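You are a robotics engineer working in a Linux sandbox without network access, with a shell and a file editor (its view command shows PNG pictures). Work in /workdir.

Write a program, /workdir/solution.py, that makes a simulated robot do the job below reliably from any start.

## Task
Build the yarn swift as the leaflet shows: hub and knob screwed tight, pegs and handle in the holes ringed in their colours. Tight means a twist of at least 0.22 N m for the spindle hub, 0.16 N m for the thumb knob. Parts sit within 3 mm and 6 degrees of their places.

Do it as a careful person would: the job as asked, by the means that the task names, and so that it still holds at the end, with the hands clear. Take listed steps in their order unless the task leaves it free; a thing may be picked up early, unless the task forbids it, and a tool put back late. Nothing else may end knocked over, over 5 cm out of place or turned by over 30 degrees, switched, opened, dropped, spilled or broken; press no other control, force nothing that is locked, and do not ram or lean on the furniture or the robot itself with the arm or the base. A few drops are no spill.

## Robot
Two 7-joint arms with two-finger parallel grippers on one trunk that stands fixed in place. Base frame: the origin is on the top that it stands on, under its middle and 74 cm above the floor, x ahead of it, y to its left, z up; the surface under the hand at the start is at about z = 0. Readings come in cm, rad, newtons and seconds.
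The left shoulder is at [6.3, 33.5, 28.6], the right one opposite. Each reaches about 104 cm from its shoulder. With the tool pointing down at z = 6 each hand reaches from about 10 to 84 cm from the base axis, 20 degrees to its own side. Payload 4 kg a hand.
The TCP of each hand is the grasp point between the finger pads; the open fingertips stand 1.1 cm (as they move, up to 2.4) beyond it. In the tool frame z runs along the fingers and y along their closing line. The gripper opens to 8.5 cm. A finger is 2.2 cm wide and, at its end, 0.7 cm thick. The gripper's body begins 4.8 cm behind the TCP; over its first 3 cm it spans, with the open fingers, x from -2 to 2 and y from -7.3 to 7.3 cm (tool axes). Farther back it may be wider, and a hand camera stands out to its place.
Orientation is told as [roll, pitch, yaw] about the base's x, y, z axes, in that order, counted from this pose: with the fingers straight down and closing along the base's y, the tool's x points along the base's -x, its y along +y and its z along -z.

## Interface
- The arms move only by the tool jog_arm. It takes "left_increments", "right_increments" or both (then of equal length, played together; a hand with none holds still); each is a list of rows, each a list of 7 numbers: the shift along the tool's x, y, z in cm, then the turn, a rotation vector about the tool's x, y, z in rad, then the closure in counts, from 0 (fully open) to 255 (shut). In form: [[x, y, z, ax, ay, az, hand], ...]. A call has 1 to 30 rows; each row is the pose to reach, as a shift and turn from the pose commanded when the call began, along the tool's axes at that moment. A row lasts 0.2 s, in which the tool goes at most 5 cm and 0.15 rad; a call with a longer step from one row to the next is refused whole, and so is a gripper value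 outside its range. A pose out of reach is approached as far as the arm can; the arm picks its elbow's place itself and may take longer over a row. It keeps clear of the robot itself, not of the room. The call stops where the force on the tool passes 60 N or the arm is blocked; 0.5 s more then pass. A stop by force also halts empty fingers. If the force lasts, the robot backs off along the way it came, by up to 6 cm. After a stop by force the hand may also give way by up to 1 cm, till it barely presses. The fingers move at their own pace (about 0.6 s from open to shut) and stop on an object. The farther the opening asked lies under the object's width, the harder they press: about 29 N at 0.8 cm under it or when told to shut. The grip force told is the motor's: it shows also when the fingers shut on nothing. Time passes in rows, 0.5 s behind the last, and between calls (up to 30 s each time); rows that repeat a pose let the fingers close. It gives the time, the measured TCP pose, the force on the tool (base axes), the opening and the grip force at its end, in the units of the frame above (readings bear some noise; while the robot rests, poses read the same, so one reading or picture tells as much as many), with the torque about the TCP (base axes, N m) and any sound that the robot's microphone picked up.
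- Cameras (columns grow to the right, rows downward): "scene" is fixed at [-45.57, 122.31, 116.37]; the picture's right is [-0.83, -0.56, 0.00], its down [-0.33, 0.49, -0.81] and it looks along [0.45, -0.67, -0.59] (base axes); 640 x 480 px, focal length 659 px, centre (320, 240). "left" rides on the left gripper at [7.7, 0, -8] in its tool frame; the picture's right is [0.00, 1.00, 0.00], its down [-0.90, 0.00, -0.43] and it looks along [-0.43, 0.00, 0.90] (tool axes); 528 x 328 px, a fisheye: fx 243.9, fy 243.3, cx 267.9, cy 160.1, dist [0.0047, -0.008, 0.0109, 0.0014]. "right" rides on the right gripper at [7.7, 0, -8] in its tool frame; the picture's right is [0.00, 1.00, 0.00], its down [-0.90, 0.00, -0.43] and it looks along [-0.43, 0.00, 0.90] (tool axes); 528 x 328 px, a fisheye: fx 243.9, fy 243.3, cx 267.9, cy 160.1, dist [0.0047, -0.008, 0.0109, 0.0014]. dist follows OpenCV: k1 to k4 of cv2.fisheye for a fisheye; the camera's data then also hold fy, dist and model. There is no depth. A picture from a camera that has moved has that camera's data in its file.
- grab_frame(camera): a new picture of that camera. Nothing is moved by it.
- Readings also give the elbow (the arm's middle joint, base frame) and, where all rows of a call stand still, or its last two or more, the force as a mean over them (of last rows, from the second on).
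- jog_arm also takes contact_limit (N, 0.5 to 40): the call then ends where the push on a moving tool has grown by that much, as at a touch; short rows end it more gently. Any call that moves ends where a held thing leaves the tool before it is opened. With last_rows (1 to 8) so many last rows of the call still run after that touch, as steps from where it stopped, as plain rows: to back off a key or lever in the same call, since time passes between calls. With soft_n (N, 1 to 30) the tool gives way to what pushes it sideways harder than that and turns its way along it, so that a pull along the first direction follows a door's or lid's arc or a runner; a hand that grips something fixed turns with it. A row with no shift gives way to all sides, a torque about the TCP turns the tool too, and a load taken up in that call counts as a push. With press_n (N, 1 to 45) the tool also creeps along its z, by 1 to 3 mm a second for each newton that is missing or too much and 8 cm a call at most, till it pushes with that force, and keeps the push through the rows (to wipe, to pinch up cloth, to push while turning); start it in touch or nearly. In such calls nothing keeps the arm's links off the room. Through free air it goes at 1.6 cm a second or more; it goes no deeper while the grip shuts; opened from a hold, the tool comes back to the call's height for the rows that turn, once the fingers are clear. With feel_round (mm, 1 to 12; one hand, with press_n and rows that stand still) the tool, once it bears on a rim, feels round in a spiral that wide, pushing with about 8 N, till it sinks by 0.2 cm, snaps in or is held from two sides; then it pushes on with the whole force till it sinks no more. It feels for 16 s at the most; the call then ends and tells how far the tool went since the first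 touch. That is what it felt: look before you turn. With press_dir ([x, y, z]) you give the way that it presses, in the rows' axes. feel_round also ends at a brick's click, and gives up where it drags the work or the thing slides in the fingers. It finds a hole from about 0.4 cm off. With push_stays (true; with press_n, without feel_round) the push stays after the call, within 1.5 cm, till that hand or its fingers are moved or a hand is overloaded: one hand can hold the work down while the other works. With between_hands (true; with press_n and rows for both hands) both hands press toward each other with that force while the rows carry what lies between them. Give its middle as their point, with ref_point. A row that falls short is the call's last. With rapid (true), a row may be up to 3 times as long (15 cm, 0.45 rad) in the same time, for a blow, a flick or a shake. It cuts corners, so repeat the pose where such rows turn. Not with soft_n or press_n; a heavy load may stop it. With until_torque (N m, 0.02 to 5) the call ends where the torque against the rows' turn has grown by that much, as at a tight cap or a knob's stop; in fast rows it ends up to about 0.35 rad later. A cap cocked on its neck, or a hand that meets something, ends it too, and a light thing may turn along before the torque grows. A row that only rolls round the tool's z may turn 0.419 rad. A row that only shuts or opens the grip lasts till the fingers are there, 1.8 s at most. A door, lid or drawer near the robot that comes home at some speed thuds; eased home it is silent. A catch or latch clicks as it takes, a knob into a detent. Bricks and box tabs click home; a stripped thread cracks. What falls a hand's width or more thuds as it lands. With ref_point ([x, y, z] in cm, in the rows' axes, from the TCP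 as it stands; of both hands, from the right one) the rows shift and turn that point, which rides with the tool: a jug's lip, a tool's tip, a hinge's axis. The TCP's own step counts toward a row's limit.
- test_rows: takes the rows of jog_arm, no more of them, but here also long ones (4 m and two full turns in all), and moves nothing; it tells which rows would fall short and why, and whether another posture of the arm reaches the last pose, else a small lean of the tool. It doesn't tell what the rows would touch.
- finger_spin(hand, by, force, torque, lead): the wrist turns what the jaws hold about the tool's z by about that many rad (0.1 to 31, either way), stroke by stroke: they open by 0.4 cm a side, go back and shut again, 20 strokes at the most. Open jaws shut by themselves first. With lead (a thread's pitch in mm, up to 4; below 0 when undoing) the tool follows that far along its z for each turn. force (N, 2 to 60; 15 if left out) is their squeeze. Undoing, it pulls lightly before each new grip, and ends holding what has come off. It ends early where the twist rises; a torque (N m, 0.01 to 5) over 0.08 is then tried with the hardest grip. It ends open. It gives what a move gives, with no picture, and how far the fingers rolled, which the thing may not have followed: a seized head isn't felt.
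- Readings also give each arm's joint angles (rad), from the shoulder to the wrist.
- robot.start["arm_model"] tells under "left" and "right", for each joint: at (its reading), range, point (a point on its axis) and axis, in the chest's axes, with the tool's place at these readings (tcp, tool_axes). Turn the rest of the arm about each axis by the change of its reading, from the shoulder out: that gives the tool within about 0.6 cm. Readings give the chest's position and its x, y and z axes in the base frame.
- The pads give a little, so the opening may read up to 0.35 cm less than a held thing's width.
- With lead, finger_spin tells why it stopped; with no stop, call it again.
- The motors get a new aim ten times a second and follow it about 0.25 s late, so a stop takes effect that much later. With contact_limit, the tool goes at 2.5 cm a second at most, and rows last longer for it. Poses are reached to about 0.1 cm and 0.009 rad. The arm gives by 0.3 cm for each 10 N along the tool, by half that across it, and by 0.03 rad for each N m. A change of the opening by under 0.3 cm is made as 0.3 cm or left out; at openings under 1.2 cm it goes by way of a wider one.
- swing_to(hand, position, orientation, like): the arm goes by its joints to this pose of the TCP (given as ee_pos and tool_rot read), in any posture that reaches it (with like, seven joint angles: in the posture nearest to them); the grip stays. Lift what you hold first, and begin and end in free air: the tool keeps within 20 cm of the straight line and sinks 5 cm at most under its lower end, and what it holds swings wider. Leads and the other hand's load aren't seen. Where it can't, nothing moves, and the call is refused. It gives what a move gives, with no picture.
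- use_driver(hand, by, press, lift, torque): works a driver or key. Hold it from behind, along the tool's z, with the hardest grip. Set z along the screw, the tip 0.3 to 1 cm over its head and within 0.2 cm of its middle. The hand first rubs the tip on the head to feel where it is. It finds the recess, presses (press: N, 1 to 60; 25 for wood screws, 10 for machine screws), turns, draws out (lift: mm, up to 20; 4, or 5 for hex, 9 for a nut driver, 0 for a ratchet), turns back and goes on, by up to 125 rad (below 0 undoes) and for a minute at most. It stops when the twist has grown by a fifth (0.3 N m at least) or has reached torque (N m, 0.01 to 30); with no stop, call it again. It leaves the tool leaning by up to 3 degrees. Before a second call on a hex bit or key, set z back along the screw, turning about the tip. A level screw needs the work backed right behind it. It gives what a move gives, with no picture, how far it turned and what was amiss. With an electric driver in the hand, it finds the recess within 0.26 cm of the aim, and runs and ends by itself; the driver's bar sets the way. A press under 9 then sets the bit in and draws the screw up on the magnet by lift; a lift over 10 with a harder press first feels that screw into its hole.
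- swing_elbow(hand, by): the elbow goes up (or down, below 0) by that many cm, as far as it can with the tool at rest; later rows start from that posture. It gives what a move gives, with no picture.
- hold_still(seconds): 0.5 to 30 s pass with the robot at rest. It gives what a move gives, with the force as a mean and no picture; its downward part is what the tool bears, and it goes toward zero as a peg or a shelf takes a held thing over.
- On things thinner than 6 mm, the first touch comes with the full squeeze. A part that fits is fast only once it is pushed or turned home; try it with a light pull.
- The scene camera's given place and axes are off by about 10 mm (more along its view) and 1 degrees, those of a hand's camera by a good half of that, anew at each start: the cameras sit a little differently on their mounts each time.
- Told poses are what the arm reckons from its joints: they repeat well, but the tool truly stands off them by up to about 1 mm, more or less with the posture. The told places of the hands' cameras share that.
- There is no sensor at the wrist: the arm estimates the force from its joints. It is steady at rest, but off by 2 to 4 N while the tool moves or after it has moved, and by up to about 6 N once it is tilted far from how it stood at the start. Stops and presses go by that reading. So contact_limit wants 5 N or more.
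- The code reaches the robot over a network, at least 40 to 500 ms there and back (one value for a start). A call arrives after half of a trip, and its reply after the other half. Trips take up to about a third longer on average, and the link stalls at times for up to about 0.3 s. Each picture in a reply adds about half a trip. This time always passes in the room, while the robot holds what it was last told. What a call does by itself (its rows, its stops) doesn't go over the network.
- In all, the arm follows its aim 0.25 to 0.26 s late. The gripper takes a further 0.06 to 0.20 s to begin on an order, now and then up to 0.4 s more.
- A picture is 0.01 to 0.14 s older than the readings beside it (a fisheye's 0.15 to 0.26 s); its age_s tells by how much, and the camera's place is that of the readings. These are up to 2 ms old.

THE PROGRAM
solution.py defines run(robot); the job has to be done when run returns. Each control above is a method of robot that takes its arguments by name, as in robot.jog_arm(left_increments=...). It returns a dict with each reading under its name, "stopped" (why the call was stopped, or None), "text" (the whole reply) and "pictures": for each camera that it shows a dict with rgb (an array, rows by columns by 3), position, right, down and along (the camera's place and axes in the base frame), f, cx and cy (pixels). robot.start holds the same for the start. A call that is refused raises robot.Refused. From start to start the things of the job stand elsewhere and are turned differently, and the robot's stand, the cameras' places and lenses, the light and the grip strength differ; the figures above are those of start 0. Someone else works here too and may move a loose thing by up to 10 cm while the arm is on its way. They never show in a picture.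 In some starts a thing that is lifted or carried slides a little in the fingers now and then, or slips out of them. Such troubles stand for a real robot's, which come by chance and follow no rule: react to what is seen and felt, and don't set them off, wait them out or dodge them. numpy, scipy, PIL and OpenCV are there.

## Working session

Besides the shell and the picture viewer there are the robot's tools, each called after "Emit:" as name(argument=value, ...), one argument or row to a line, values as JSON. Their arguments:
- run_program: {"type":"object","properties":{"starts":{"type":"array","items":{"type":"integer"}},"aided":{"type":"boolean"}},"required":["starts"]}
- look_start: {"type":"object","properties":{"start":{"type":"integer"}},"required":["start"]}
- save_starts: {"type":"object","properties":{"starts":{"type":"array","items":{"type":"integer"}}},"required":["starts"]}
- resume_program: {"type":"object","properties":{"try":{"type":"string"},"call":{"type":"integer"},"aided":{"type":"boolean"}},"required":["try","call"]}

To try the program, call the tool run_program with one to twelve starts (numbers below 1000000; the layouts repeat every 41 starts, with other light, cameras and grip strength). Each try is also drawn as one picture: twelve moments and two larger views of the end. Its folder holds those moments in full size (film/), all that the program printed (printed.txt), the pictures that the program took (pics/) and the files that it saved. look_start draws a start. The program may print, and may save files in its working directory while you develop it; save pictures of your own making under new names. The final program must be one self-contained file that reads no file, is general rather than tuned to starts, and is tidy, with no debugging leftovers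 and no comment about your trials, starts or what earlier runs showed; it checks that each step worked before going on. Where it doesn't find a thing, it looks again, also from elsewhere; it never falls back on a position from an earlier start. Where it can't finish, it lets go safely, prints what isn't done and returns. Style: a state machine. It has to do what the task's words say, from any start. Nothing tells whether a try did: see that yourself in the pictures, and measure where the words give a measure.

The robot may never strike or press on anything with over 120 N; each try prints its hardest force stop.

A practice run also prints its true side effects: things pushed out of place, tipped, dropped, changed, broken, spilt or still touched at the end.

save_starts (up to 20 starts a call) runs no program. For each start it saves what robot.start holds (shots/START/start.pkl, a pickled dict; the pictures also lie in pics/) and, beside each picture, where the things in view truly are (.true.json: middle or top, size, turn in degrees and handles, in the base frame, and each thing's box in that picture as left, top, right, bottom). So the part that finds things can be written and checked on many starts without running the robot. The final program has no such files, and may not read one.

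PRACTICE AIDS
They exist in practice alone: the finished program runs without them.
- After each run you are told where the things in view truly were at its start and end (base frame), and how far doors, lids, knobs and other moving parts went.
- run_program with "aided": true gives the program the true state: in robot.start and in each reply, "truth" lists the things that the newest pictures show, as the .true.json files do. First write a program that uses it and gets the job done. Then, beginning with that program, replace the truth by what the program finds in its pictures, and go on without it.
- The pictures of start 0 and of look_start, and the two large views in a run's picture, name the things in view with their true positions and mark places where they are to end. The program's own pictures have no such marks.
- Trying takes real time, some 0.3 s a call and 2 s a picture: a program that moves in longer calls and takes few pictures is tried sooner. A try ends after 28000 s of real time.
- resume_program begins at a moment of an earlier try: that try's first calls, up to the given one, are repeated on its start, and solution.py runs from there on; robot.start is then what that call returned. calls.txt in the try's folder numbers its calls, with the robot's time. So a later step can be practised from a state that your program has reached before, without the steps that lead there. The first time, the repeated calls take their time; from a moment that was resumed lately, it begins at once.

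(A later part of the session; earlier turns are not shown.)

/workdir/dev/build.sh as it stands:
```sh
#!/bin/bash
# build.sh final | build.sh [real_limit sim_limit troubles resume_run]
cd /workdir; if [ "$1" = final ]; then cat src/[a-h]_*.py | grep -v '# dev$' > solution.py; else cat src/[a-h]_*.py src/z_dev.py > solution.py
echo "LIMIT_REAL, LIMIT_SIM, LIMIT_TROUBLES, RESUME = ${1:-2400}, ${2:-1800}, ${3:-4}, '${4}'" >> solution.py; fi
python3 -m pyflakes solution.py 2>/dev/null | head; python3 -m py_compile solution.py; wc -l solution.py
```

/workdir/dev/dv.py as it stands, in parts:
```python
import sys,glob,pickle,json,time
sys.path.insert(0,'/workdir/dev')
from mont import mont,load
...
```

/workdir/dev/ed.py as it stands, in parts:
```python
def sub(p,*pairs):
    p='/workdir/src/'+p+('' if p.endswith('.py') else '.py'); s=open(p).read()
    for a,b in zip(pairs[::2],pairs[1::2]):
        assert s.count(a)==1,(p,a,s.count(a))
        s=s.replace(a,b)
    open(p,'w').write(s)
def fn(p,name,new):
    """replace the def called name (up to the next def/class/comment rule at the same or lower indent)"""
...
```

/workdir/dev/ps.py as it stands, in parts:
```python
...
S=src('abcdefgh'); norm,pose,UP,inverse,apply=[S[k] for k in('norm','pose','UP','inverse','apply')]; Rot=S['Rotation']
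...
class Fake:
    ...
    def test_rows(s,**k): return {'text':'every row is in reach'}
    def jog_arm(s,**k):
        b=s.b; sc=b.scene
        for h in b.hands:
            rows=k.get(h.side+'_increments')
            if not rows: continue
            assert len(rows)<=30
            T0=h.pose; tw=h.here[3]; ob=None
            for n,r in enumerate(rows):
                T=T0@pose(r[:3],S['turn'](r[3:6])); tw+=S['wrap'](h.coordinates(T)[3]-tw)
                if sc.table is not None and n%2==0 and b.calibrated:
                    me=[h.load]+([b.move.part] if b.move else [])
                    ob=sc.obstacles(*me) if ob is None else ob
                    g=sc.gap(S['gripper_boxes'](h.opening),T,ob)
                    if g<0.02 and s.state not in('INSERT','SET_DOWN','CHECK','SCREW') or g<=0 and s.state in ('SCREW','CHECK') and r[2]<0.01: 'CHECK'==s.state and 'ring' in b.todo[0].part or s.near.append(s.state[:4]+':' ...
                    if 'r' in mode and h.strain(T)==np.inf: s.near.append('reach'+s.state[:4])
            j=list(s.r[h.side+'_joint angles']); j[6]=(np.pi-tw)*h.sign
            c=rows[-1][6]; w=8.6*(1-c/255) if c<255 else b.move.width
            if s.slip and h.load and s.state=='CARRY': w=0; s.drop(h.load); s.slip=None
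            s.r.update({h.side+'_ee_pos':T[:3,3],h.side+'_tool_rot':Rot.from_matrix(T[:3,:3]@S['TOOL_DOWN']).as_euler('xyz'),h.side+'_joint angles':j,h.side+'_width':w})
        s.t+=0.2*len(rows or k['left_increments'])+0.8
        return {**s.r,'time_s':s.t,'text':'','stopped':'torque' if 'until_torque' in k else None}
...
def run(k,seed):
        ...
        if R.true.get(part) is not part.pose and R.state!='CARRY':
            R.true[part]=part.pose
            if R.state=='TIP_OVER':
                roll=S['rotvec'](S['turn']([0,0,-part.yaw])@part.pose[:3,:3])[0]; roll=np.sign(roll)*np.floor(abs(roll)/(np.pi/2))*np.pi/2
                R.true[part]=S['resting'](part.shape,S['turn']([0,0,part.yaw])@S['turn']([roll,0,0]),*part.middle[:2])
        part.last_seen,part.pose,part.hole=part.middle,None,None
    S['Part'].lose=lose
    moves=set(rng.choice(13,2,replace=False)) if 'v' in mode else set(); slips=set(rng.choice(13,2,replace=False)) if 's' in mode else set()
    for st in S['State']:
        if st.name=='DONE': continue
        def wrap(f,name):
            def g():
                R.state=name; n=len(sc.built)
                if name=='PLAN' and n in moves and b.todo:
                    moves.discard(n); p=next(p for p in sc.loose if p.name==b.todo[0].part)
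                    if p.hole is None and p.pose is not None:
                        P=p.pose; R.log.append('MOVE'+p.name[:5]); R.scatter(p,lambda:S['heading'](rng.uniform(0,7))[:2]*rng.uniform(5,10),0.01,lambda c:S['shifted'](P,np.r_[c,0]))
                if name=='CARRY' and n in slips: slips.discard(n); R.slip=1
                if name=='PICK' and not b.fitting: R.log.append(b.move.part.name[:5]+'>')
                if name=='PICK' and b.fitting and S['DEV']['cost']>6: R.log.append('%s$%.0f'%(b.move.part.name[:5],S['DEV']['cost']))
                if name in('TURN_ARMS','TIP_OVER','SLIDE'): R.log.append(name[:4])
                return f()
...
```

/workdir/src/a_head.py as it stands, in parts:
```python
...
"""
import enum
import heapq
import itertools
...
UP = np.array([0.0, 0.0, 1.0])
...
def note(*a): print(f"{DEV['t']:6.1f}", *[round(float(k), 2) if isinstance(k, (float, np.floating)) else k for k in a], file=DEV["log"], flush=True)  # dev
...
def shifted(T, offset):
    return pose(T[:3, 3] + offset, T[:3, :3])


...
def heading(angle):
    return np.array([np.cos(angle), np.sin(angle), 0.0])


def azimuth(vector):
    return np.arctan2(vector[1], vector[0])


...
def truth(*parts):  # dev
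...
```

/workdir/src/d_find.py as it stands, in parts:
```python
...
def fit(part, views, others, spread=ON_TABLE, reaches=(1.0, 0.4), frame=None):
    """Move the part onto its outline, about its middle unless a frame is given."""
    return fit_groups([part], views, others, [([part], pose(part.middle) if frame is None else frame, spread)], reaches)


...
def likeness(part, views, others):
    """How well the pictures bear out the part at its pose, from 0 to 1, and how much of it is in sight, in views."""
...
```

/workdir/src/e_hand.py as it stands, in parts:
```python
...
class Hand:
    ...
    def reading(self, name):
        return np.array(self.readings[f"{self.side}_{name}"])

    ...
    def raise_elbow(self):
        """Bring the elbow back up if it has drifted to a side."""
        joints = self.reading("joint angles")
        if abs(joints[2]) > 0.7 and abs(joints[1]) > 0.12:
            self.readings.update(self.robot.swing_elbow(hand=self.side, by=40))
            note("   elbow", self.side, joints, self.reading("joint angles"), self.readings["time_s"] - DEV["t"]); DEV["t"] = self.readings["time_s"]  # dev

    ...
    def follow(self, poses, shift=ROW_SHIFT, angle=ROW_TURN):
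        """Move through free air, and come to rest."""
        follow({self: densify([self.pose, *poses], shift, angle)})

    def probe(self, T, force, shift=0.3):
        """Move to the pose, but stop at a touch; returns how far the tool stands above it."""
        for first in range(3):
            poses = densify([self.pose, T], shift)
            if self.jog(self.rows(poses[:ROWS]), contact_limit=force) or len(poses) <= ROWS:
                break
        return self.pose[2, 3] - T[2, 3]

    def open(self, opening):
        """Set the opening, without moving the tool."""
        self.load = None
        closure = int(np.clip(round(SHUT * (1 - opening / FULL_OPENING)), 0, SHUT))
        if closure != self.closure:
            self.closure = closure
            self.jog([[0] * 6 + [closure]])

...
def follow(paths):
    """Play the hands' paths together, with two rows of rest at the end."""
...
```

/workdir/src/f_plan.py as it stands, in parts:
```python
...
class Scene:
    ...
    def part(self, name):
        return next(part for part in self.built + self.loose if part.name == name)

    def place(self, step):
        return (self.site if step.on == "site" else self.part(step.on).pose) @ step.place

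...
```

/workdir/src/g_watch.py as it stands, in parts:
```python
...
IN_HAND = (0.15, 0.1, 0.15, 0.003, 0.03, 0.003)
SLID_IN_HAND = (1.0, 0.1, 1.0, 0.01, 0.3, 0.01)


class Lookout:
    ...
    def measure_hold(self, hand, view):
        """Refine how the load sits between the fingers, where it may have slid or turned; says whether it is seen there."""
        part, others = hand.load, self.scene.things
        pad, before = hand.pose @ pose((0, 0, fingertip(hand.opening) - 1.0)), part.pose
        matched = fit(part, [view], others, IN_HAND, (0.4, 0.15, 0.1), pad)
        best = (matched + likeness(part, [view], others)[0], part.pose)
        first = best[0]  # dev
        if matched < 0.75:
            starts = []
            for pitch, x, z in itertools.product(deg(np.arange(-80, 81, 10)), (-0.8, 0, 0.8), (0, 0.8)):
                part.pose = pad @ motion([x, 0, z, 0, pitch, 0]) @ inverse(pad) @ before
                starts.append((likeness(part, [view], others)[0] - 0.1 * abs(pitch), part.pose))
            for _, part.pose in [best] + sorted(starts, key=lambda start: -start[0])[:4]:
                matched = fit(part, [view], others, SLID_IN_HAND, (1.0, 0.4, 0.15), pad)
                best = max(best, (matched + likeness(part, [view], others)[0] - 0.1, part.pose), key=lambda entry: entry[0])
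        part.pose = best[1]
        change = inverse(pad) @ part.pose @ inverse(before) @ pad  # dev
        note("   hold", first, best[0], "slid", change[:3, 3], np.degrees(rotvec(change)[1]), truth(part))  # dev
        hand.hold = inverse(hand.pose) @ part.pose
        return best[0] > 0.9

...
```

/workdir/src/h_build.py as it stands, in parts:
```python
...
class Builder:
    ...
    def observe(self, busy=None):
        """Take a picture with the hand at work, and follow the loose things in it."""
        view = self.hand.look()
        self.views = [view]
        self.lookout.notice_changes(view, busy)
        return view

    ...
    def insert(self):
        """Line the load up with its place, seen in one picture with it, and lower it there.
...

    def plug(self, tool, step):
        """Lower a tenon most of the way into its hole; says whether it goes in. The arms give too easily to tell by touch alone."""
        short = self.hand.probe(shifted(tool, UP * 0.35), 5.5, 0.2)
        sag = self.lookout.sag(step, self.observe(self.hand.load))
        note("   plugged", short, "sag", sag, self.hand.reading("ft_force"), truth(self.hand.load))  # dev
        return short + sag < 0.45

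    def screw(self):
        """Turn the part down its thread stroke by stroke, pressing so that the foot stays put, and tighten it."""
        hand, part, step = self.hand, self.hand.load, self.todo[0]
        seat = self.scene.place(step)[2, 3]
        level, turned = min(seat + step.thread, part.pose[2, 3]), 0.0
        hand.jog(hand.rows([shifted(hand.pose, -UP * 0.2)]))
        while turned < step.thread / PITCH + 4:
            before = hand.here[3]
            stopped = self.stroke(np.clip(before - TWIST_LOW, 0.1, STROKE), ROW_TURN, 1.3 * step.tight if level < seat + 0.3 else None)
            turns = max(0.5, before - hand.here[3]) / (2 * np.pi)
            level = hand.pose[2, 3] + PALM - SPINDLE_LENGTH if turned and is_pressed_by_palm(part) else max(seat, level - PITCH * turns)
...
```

```bash
cd /workdir; cat src/d_find.py
```

```text
# ---------------------------------------------------------------- finding things

TABLE_HALF = np.array([42.5, 62.5])
ON_TABLE = (3, 3, 0, 0, 0, 0.3)
ASKEW = (1.5, 1.5, 1.5, 0.15, 0.15, 0.15)
MOUNT_SPREAD = (0.6, 0.6, 0.6, 0.012, 0.012, 0.012)


def fit_groups(parts, views, others, groups, reaches):
    """Adjust the groups to the parts' outlines; returns the share then matched, in all and in the worst direction, as a mean."""
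    def outlines_at(reach):
        return [Outline(view, part, [other for other in everything if other is not part], reach) for view in views for part in parts]

    everything = parts + [other for other in others if other not in parts]
    outlines = adjust(outlines_at, groups, reaches)
    sought = np.vstack([np.zeros((0, 2))] + [outline.sought for outline in outlines])
    matched = np.vstack([np.zeros((0, 2))] + [outline.matched() for outline in outlines])
    share, prior = len(matched) / max(20, len(sought)), 4 * np.eye(2)
    return (share + np.linalg.eigvals(np.linalg.solve(sought.T @ sought + prior, matched.T @ matched + share * prior)).real.min()) / 2


def fit(part, views, others, spread=ON_TABLE, reaches=(1.0, 0.4), frame=None):
    """Move the part onto its outline, about its middle unless a frame is given."""
    return fit_groups([part], views, others, [([part], pose(part.middle) if frame is None else frame, spread)], reaches)


def calibrate(parts, views, others, reaches):
    """Correct the mounts of the cameras together with the places of the parts that they see."""
    hands = {view.hand.side: view.hand for view in views}.values()
    groups = [([part], pose(part.middle), ON_TABLE) for part in parts] + [([hand], None, MOUNT_SPREAD) for hand in hands]
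    return fit_groups(parts, views, others, groups, reaches)


def likeness(part, views, others):
    """How well the pictures bear out the part at its pose, from 0 to 1, and how much of it is in sight, in views."""
    hits, counts, whole = np.zeros(3), np.zeros(3), 1e-9
    bodies = [part.body] + [other.body for other in others if other is not part]
    for view in views:
        eye = apply(inverse(part.pose), view.eye)
        inner, outer = [], []
        for solid in part.shape.solids:
            size = solid.radius / norm(solid.centre - eye)
            points, outward = solid.outline(eye, min(size / 2, 0.02))
            if size > 0.006:
                inwards = 2 / np.maximum(solid.high - solid.low, 2 / 0.6)
                inner += [points + (solid.centre - points) * inwards - 0.15 * outward * (solid.radius > 2)]
                outer += [points + outward * np.maximum(0.5, 0.015 * norm(points - eye))[:, None]] * (not solid.is_mark)
        if not outer:
            continue
        inner, outer = (apply(part.pose, np.vstack(points)) for points in (inner, outer))
        points = np.vstack([inner, outer])
        pixels = view.project(points)[None]
        labels, brightness = view.labels_at(pixels)[0], sample(view.tints, pixels)[0, :, 2]
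        _, colours, solids = view.meets(points, bodies)
        is_inner = np.arange(len(points)) < len(inner)
        own = np.isin(solids, [id(solid) for solid in part.shape.solids]) & is_inner
        seen = (labels != HIDDEN) & (colours != HIDDEN)
        body = seen & own & (colours == part.shape.colour)
        if part.shape.colour == BROWN:
            body &= sample(view.near_green, pixels, cv2.INTER_NEAREST)[0] == 0
        if not body.any():
            continue
        around, detail = seen & ~is_inner & (colours != part.shape.colour), seen & own & (colours != part.shape.colour)
        same = labels == part.shape.colour
        shows_detail = np.where(colours == STEEL, (labels == GREY) | ~same & (sample(view.contrast, pixels)[0] > 0.03),
                                (labels == colours) | (brightness < np.median(brightness[body]) - 0.25))
        weight = body.sum() ** -0.5 / norm(part.middle - view.eye) ** 2
        hits += weight * np.array([(body & same).sum(), (around & ~same).sum(), (detail & shows_detail).sum()])
        counts += weight * np.array([body.sum(), around.sum(), detail.sum()])
        whole += (seen & own).sum() / len(inner)
    body, around, detail = np.where(counts > 0, hits / np.maximum(counts, 1e-12), (0, 1, 0.5))
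    return body * around * (0.7 + 0.3 * detail), whole


def rating(part, views, others, matched):
    """How well a fitted pose is borne out, by the colours and by the share of the outline that is matched."""
    score, sight = likeness(part, views, others)
    return (2 * score + min(matched, score + 0.2)) / 3 if sight > 0.3 and part.cloud[:, 2].min() > -0.5 else 0.0


def spots_seen(part, views, others):
    """How many more of the part's holes and dark pads show where they are due than don't, in each view."""
    count, bodies = 0, [part.body] + [other.body for other in others if other is not part]
    for view, spot in itertools.product(views, [solid for solid in part.shape.solids if solid.colour == DARK]):
        points = apply(part.pose, spot.centre + np.outer((0, -1, 1), (spot.radius + 0.85, 0, 0)))
        pixels = view.project(points)[None]
        if view.meets(points[:1], bodies)[2][0] == id(spot) and view.labels_at(pixels)[0, 0] != HIDDEN:
            inside, *beside = sample(view.tints, pixels)[0, :, 2]
            count += 1 if inside < min(beside) - 0.15 else -1
    return count / len(views)


def resting(shape, rotation, x, y):
    """The pose in which the shape, turned so, rests on the table with its middle over the point."""
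    T = pose((0, 0, 0), rotation)
    return shifted(T, np.r_[(x, y) - apply(T, shape.middle)[:2], -apply(T, shape.corners)[:, 2].min()])


def levelled(part):
    """The part's rotation after the least turn that lays it on a face, or a turned part on its side."""
    up = part.pose[2, :3]
    face = part.pose[:3, :3] @ max((up * (0, 0, 1), up * (part.shape.is_turned, 1, 0)), key=norm)
    axis = np.cross(face, UP)
    return turn(axis / max(norm(axis), 1e-9) * np.arctan2(norm(axis), face[2])) @ part.pose[:3, :3]


def settle(part, views, others):
    """Make out how a part that has fallen lies: which of its sides is up, and whether it leans on something."""
    others = [other for other in others if other is not part and is_near(other, part)]
    shape, middle, level = part.shape, part.middle, levelled(part)
    if not shape.is_turned:
        turns = [turn(UP * flip) @ turn([roll, 0, 0]) for flip in (0, np.pi)[:1 + (shape.colour == YELLOW)] for roll in np.arange(4) * np.pi / 2]
    elif abs(level[2, 2]) < 0.7:
        turns = [np.eye(3), level.T @ turn(UP * np.pi) @ level]
    else:
        turns = [np.eye(3)] + [turn([np.pi, 0, 0])] * (shape.colour == TEAL)
    starts = [(resting(shape, level @ R, *middle[:2]), ON_TABLE, 0.0) for R in turns]
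    if others or shape.colour in (RED, BROWN):
        starts += [(part.pose @ pose(shape.middle - R @ shape.middle, R), ASKEW, 0.04) for R in turns]
    ranked = []
    for part.pose, spread, doubt in starts:
        score = rating(part, views, others, fit(part, views, others, spread, (1.5, 0.8, 0.4)))
        ranked.append((score + 0.04 * spots_seen(part, views, others) - doubt, part.pose))
    note("   settle", part.name, [round(float(r[0]), 2) for r in ranked])  # dev
    part.pose = max(ranked, key=lambda entry: entry[0])[1]


def is_near(a, b):
    return norm(a.cloud[::7, None] - b.cloud[::7]).min() < 6


def stances(shape):
    """The ways in which a shape can rest on the table, the usual ones first; what is long lies along x."""
    if shape.is_turned:
        turns = [(0, 0, 0), (0, np.pi / 2, 0)] + [(np.pi, 0, 0)] * (shape.colour == TEAL)
    else:
        turns = [(0, 0, 0)] + [(np.pi / 2, 0, 0), (np.pi, 0, 0)] * int(shape.size[1] < 4)
    poses = [pose(-turn(t) @ shape.middle, turn(t)) for t in turns]
    return [shifted(T, -UP * apply(T, shape.corners)[:, 2].min()) for T in poses]


class TableMap:
    """A grid over the table on which the pictures are laid, seen from above."""

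    def __init__(self, low=(-20, -95), high=(95, 95), cell=0.5):
        self.cell = cell
        x, y = np.meshgrid(*(np.arange(a, b, cell) for a, b in zip(low, high)), indexing="ij")
        self.points = np.dstack([x, y, 0 * x])

    def tally(self, views, height, colours, hidden_by=()):
        """For each cell at that height: the weights of the views that show one of the colours there, and of all that see it."""
        points = self.points + UP * height
        showing, seeing = np.zeros((2, *points.shape[:2]), np.float32)
        for view in views:
            labels = np.where(view.unhidden(hidden_by), view.labels, HIDDEN).astype(np.uint8) if hidden_by else view.labels
            labels = sample(labels, view.project(points), cv2.INTER_NEAREST, HIDDEN)
            weight = (np.abs(view.eye[2] - height) / norm(points - view.eye)) ** 2
            showing += weight * np.isin(labels, colours)
            seeing += weight * (labels != HIDDEN)
        return showing, seeing

    def match(self, evidence, patches, yaws, count, apart):
        """The best places (score, x, y, yaw) for a pattern of weighted rectangles (weight, x range, y range)."""
        size = int(max(np.hypot(np.abs(x).max(), np.abs(y).max()) for _, x, y in patches) / self.cell) + 1
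        offsets = np.dstack(np.mgrid[-size:size + 1, -size:size + 1]) * self.cell
        best, best_yaw = np.full(evidence.shape, -np.inf), np.zeros(evidence.shape)
        for yaw in yaws:
            u, v = offsets @ heading(yaw)[:2], offsets @ heading(yaw + np.pi / 2)[:2]
            masks = [(weight, (x[0] <= u) & (u <= x[1]) & (y[0] <= v) & (v <= y[1])) for weight, x, y in patches]
            kernel = sum(weight * mask / max(1, mask.sum()) for weight, mask in masks)
            score = cv2.filter2D(evidence, -1, kernel.astype(np.float32), borderType=cv2.BORDER_CONSTANT)
            best_yaw[score > best] = yaw
            best = np.maximum(best, score)
        places = []
        for _ in range(count):
            cell = np.unravel_index(best.argmax(), best.shape)
            places.append((best[cell], *self.points[cell][:2], best_yaw[cell]))
            away = (self.points - self.points[cell]) @ turn(UP * best_yaw[cell])
            best[norm(away[..., :2] / apart) < 1] = -np.inf
        return places


def proposals(part, views, others, grid, stance):
    """Poses in that stance at which the pictures show a patch of the part's colour and size."""
    shape = part.shape
    corners = apply(stance, np.vstack([solid.corners for solid in shape.bulk if solid.colour == shape.colour]))
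    low, high = corners.min(0), corners.max(0)
    half, middle = (high - low)[:2] / 2, (high + low) / 2
    is_round = shape.is_turned and abs(stance[2, 2]) > 0.9
    showing, seeing = grid.tally(views, middle[2], [shape.colour] + [GREEN] * (shape.colour == BROWN), [other.body for other in others])
    evidence = showing / (seeing + 0.05)
    patches = [(weight, (-x, x), (-y, y)) for weight, (x, y) in ((1.6, half * (0.85 if is_round else 1)), (-1.6, half + 1.2))]
    yaws = [0.0] if is_round else np.arange(0, np.pi, min(0.4, 1.2 / half.max()))
    places = grid.match(evidence, patches, yaws, 5 if is_round or half.max() > 2 else 2, np.maximum(2.5, half))
    flips = [0] if is_round else deg(np.arange(0, 360, 15)) if half.max() < 2 else [0, np.pi]
    slides = (0, -1.5) if shape is SHAPES["upper arm"] else (0,)
    return [flat_pose(x, y, 0, yaw + flip) @ shifted(stance, -middle * (1, 1, 0) - (slide, 0, 0))
            for score, x, y, yaw in places if score > max(0.1, 0.4 * places[0][0]) for flip in flips for slide in slides]


def find(part, views, others, allowed, least, rests=None, spread=ON_TABLE):
    """Search the views for the part in any of its rests; its pose is left at None unless it scores at least so much."""
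    others, grid = [other for other in others if other is not part], TableMap()
    best = (least, None)
    for stance in rests or stances(part.shape):
        ranked = []
        for part.pose in proposals(part, views, others, grid, stance):
            if allowed(part):
                ranked.append((likeness(part, views, others)[0], part.pose))
        for _, part.pose in sorted(ranked, key=lambda entry: -entry[0])[:3]:
            near = [other for other in others if norm(other.middle - part.middle) < 10 + (other.shape.size.max() + part.shape.size.max()) / 2]
            matched = fit(part, views, near, spread, (1.0, 0.4) if spread is ON_TABLE else (2.5, 1.0, 0.4))
            score = rating(part, views, near, matched)
            trace('   ', part.name, stance[2, 2].round(), part.middle, np.degrees(part.yaw).round(), round(score, 2), round(matched, 2))  # dev
            if score > best[0]:
                best = (score, part.pose)
        if best[0] > 0.82 and best[1] is not None:
            break
        best = (best[0] + 0.02, best[1])
    part.pose = best[1]
    return best[0] if part.pose is not None else 0.0


def find_table(views):
    """The pose of the table top, its x pointing at the wall behind it."""
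    grid = TableMap((-50, -110), (110, 110), 1.0)
    showing, seeing = grid.tally(views, 0, [BLUE])
    patches = [(weight, (-x, x), (-y, y)) for weight, (x, y) in ((1, TABLE_HALF), (-1, TABLE_HALF + 8))]
    _, x, y, yaw = grid.match((showing - 0.4 * seeing) / (seeing + 0.05), patches, deg(np.arange(-75, 76, 1.5)), 1, 1)[0]
    return flat_pose(x, y, 0, yaw)


def find_leaflet(views, ahead):
    """The leaflet's pose: where a piece as wide as it is cut out of the table top, its front towards the robot."""
    grid = TableMap((25, -70), (95, 70))
    showing, seeing = grid.tally(views, 0, [BLUE])
    blue = np.minimum(2 * showing / (seeing + 0.02), 1)
    patches = [(-2, (-9.65, -7), (-21, 21)), (-1, (-9.65, 0), (-21, -18)), (-1, (-9.65, 0), (18, 21)), (-1, (-9.65, 5), (-21, 21)),
               (1, (-12.5, -9.65), (-21, 21)), (0.5, (-9.65, -3), (21, 24)), (0.5, (-9.65, -3), (-24, -21))]
    score, x, y, yaw = grid.match(blue, patches, ahead + deg(np.arange(-40, 41, 1.5)), 1, 1)[0]
    return flat_pose(x, y, 0, yaw) if score > 0.6 else None
```

```bash
cd /workdir/dev; cat ed.py; cat > /tmp/e1.py <<'EOF'
import sys; sys.path.insert(0,'/workdir/dev')
from ed import *
fn('h_build','plug','''    def plug(self, tool, step):
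        """Lower a tenon most of the way into its hole; says whether it goes in.

        The arm gives way too easily to be felt, so a picture tells. Its hole moves outwards as it is pushed down;
        a tenon that bears on the rim is drawn that way and back, so that the arm can spring up round it.
        """
        hand, scene = self.hand, self.scene
        outwards = heading(azimuth(scene.place(step)[:3, 3] - scene.site[:3, 3]))
        short = hand.probe(shifted(tool, UP * 0.35 + outwards * 0.04), 5.5, 0.2)
        sag = self.lookout.sag(step, self.observe(hand.load))
        note("   plugged", short, "sag", sag, hand.reading("ft_force"), truth(hand.load)); first = hand.pose  # dev
        if short + sag > 0.3:
            hand.follow([shifted(hand.pose, outwards * way) for way in (0.3, -0.15, 0.05)], 0.04)
            sag = self.lookout.sag(step, self.observe(hand.load))
            note("   rubbed", short, "sag", sag, hand.reading("ft_force"), (hand.pose - first)[:3, 3], truth(hand.load))  # dev
        return short + sag < 0.45
''')
sub('g_watch','''            for _, part.pose in [best] + sorted(starts, key=lambda start: -start[0])[:4]:
                matched = fit(part, [view], others, SLID_IN_HAND, (1.0, 0.4, 0.15), pad)
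                best = max(best, (matched + likeness(part, [view], others)[0] - 0.1, part.pose), key=lambda entry: entry[0])
''','''            least = best[0] + SLIDE_DOUBT
            for _, part.pose in [best] + sorted(starts, key=lambda start: -start[0])[:4]:
                score = fit(part, [view], others, SLID_IN_HAND, (1.0, 0.4, 0.15), pad) + likeness(part, [view], others)[0]
                if score > max(least, best[0]):
                    best = (score, part.pose)
''','''SLID_IN_HAND = (1.0, 0.1, 1.0, 0.01, 0.3, 0.01)
''','''SLID_IN_HAND = (1.0, 0.1, 1.0, 0.01, 0.3, 0.01)
SLIDE_DOUBT = 0.35  # by how much a slid pose has to suit the picture better before it is believed
''')
sub('e_hand','''            self.readings.update(self.robot.swing_elbow(hand=self.side, by=40))
''','''            with contextlib.suppress(self.robot.Refused):
                self.readings.update(self.robot.swing_elbow(hand=self.side, by=40))
''')
sub('a_head','import enum\n','import contextlib\nimport enum\n')
EOF
python3 /tmp/e1.py
python3 - <<'EOF'
s=open('/workdir/dev/ps.py').read()
s=s.replace("    def jog_arm(s,**k):","""    def swing_elbow(s,hand,by):
        j=list(s.r[hand+'_joint angles']); j[2]=0; s.r[hand+'_joint angles']=j; return {**s.r,'time_s':s.t,'text':'','stopped':None}
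    def swing_to(s,hand,position,orientation,like):
        s.log.append('SWING'); s.r.update({hand+'_joint angles':like,hand+'_ee_pos':position,hand+'_tool_rot':orientation}); return {**s.r,'time_s':s.t,'text':'','stopped':None}
    def jog_arm(s,**k):""")
s=s.replace("                if name=='CARRY' and n in slips","""                if name=='CHECK' and n in tangles: tangles.discard(n); j=list(R.r[b.hand.side+'_joint angles']); j[4]=2.5; R.r[b.hand.side+'_joint angles']=j
                if name=='CARRY' and n in slips""")
s=s.replace("    for st in S['State']:","    tangles=set(rng.choice(13,3,replace=False)) if 't' in mode else set()\n    for st in S['State']:")
open('/workdir/dev/ps.py','w').write(s)
EOF
cd /workdir; dev/build.sh 3300 1700 7; cd dev; export OMP_NUM_THREADS=1; (timeout 200 python3 ps.py n 0 0 1 2 3 4 5 6 7 > /tmp/a.txt 2>&1 &) ; timeout 200 python3 ps.py t 0 8 9 10 11 12 13 2 16; cat /tmp/a.txt
```

```text
def sub(p,*pairs):
    p='/workdir/src/'+p+('' if p.endswith('.py') else '.py'); s=open(p).read()
    for a,b in zip(pairs[::2],pairs[1::2]):
        assert s.count(a)==1,(p,a,s.count(a))
        s=s.replace(a,b)
    open(p,'w').write(s)
def fn(p,name,new):
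    """replace the def called name (up to the next def/class/comment rule at the same or lower indent)"""
    import re
    p='/workdir/src/'+p+('' if p.endswith('.py') else '.py'); s=open(p).read()
    m=list(re.finditer(r'^( *)def %s\('%name,s,re.M)); assert len(m)==1,(name,len(m)); m=m[0]
    n=re.compile(r'\n+^ {0,%d}[^ \n]'%len(m.group(1)),re.M).search(s,m.end())
    e=n.start() if n else len(s)-1
    open(p,'w').write(s[:m.start()]+new.strip('\n')+s[e:])
2478 solution.py
8 OK  591s/9 spind> SWING SWING  
9 OK  624s/11 spind> spind> SWING upper$7 SWING SWING  
10 OK  616s/10 SWING spind> spind> SWING SWING  
11 OK  638s/12 spind> spind> SWING SWING SWING  
12 OK  586s/8 spind> SWING SWING SWING  
13 OK  640s/10 thumb> spind> spind> SWING SWING SWING  
2 OK  579s/9 spind> SWING SWING SWING  
16 OK  608s/9 spind> SWING SWING SWING  
0 OK  619s/9 spind> thumb>  
1 OK  626s/12 thumb> spind> spind>  
2 OK  570s/9 spind>  
3 OK  561s/8 spind>  
4 OK  567s/9 thumb> spind> upper$8  
5 OK  608s/10 spind> spind>  
6 OK  595s/9 spind>  
7 OK  610s/10 thumb> spind>  
```

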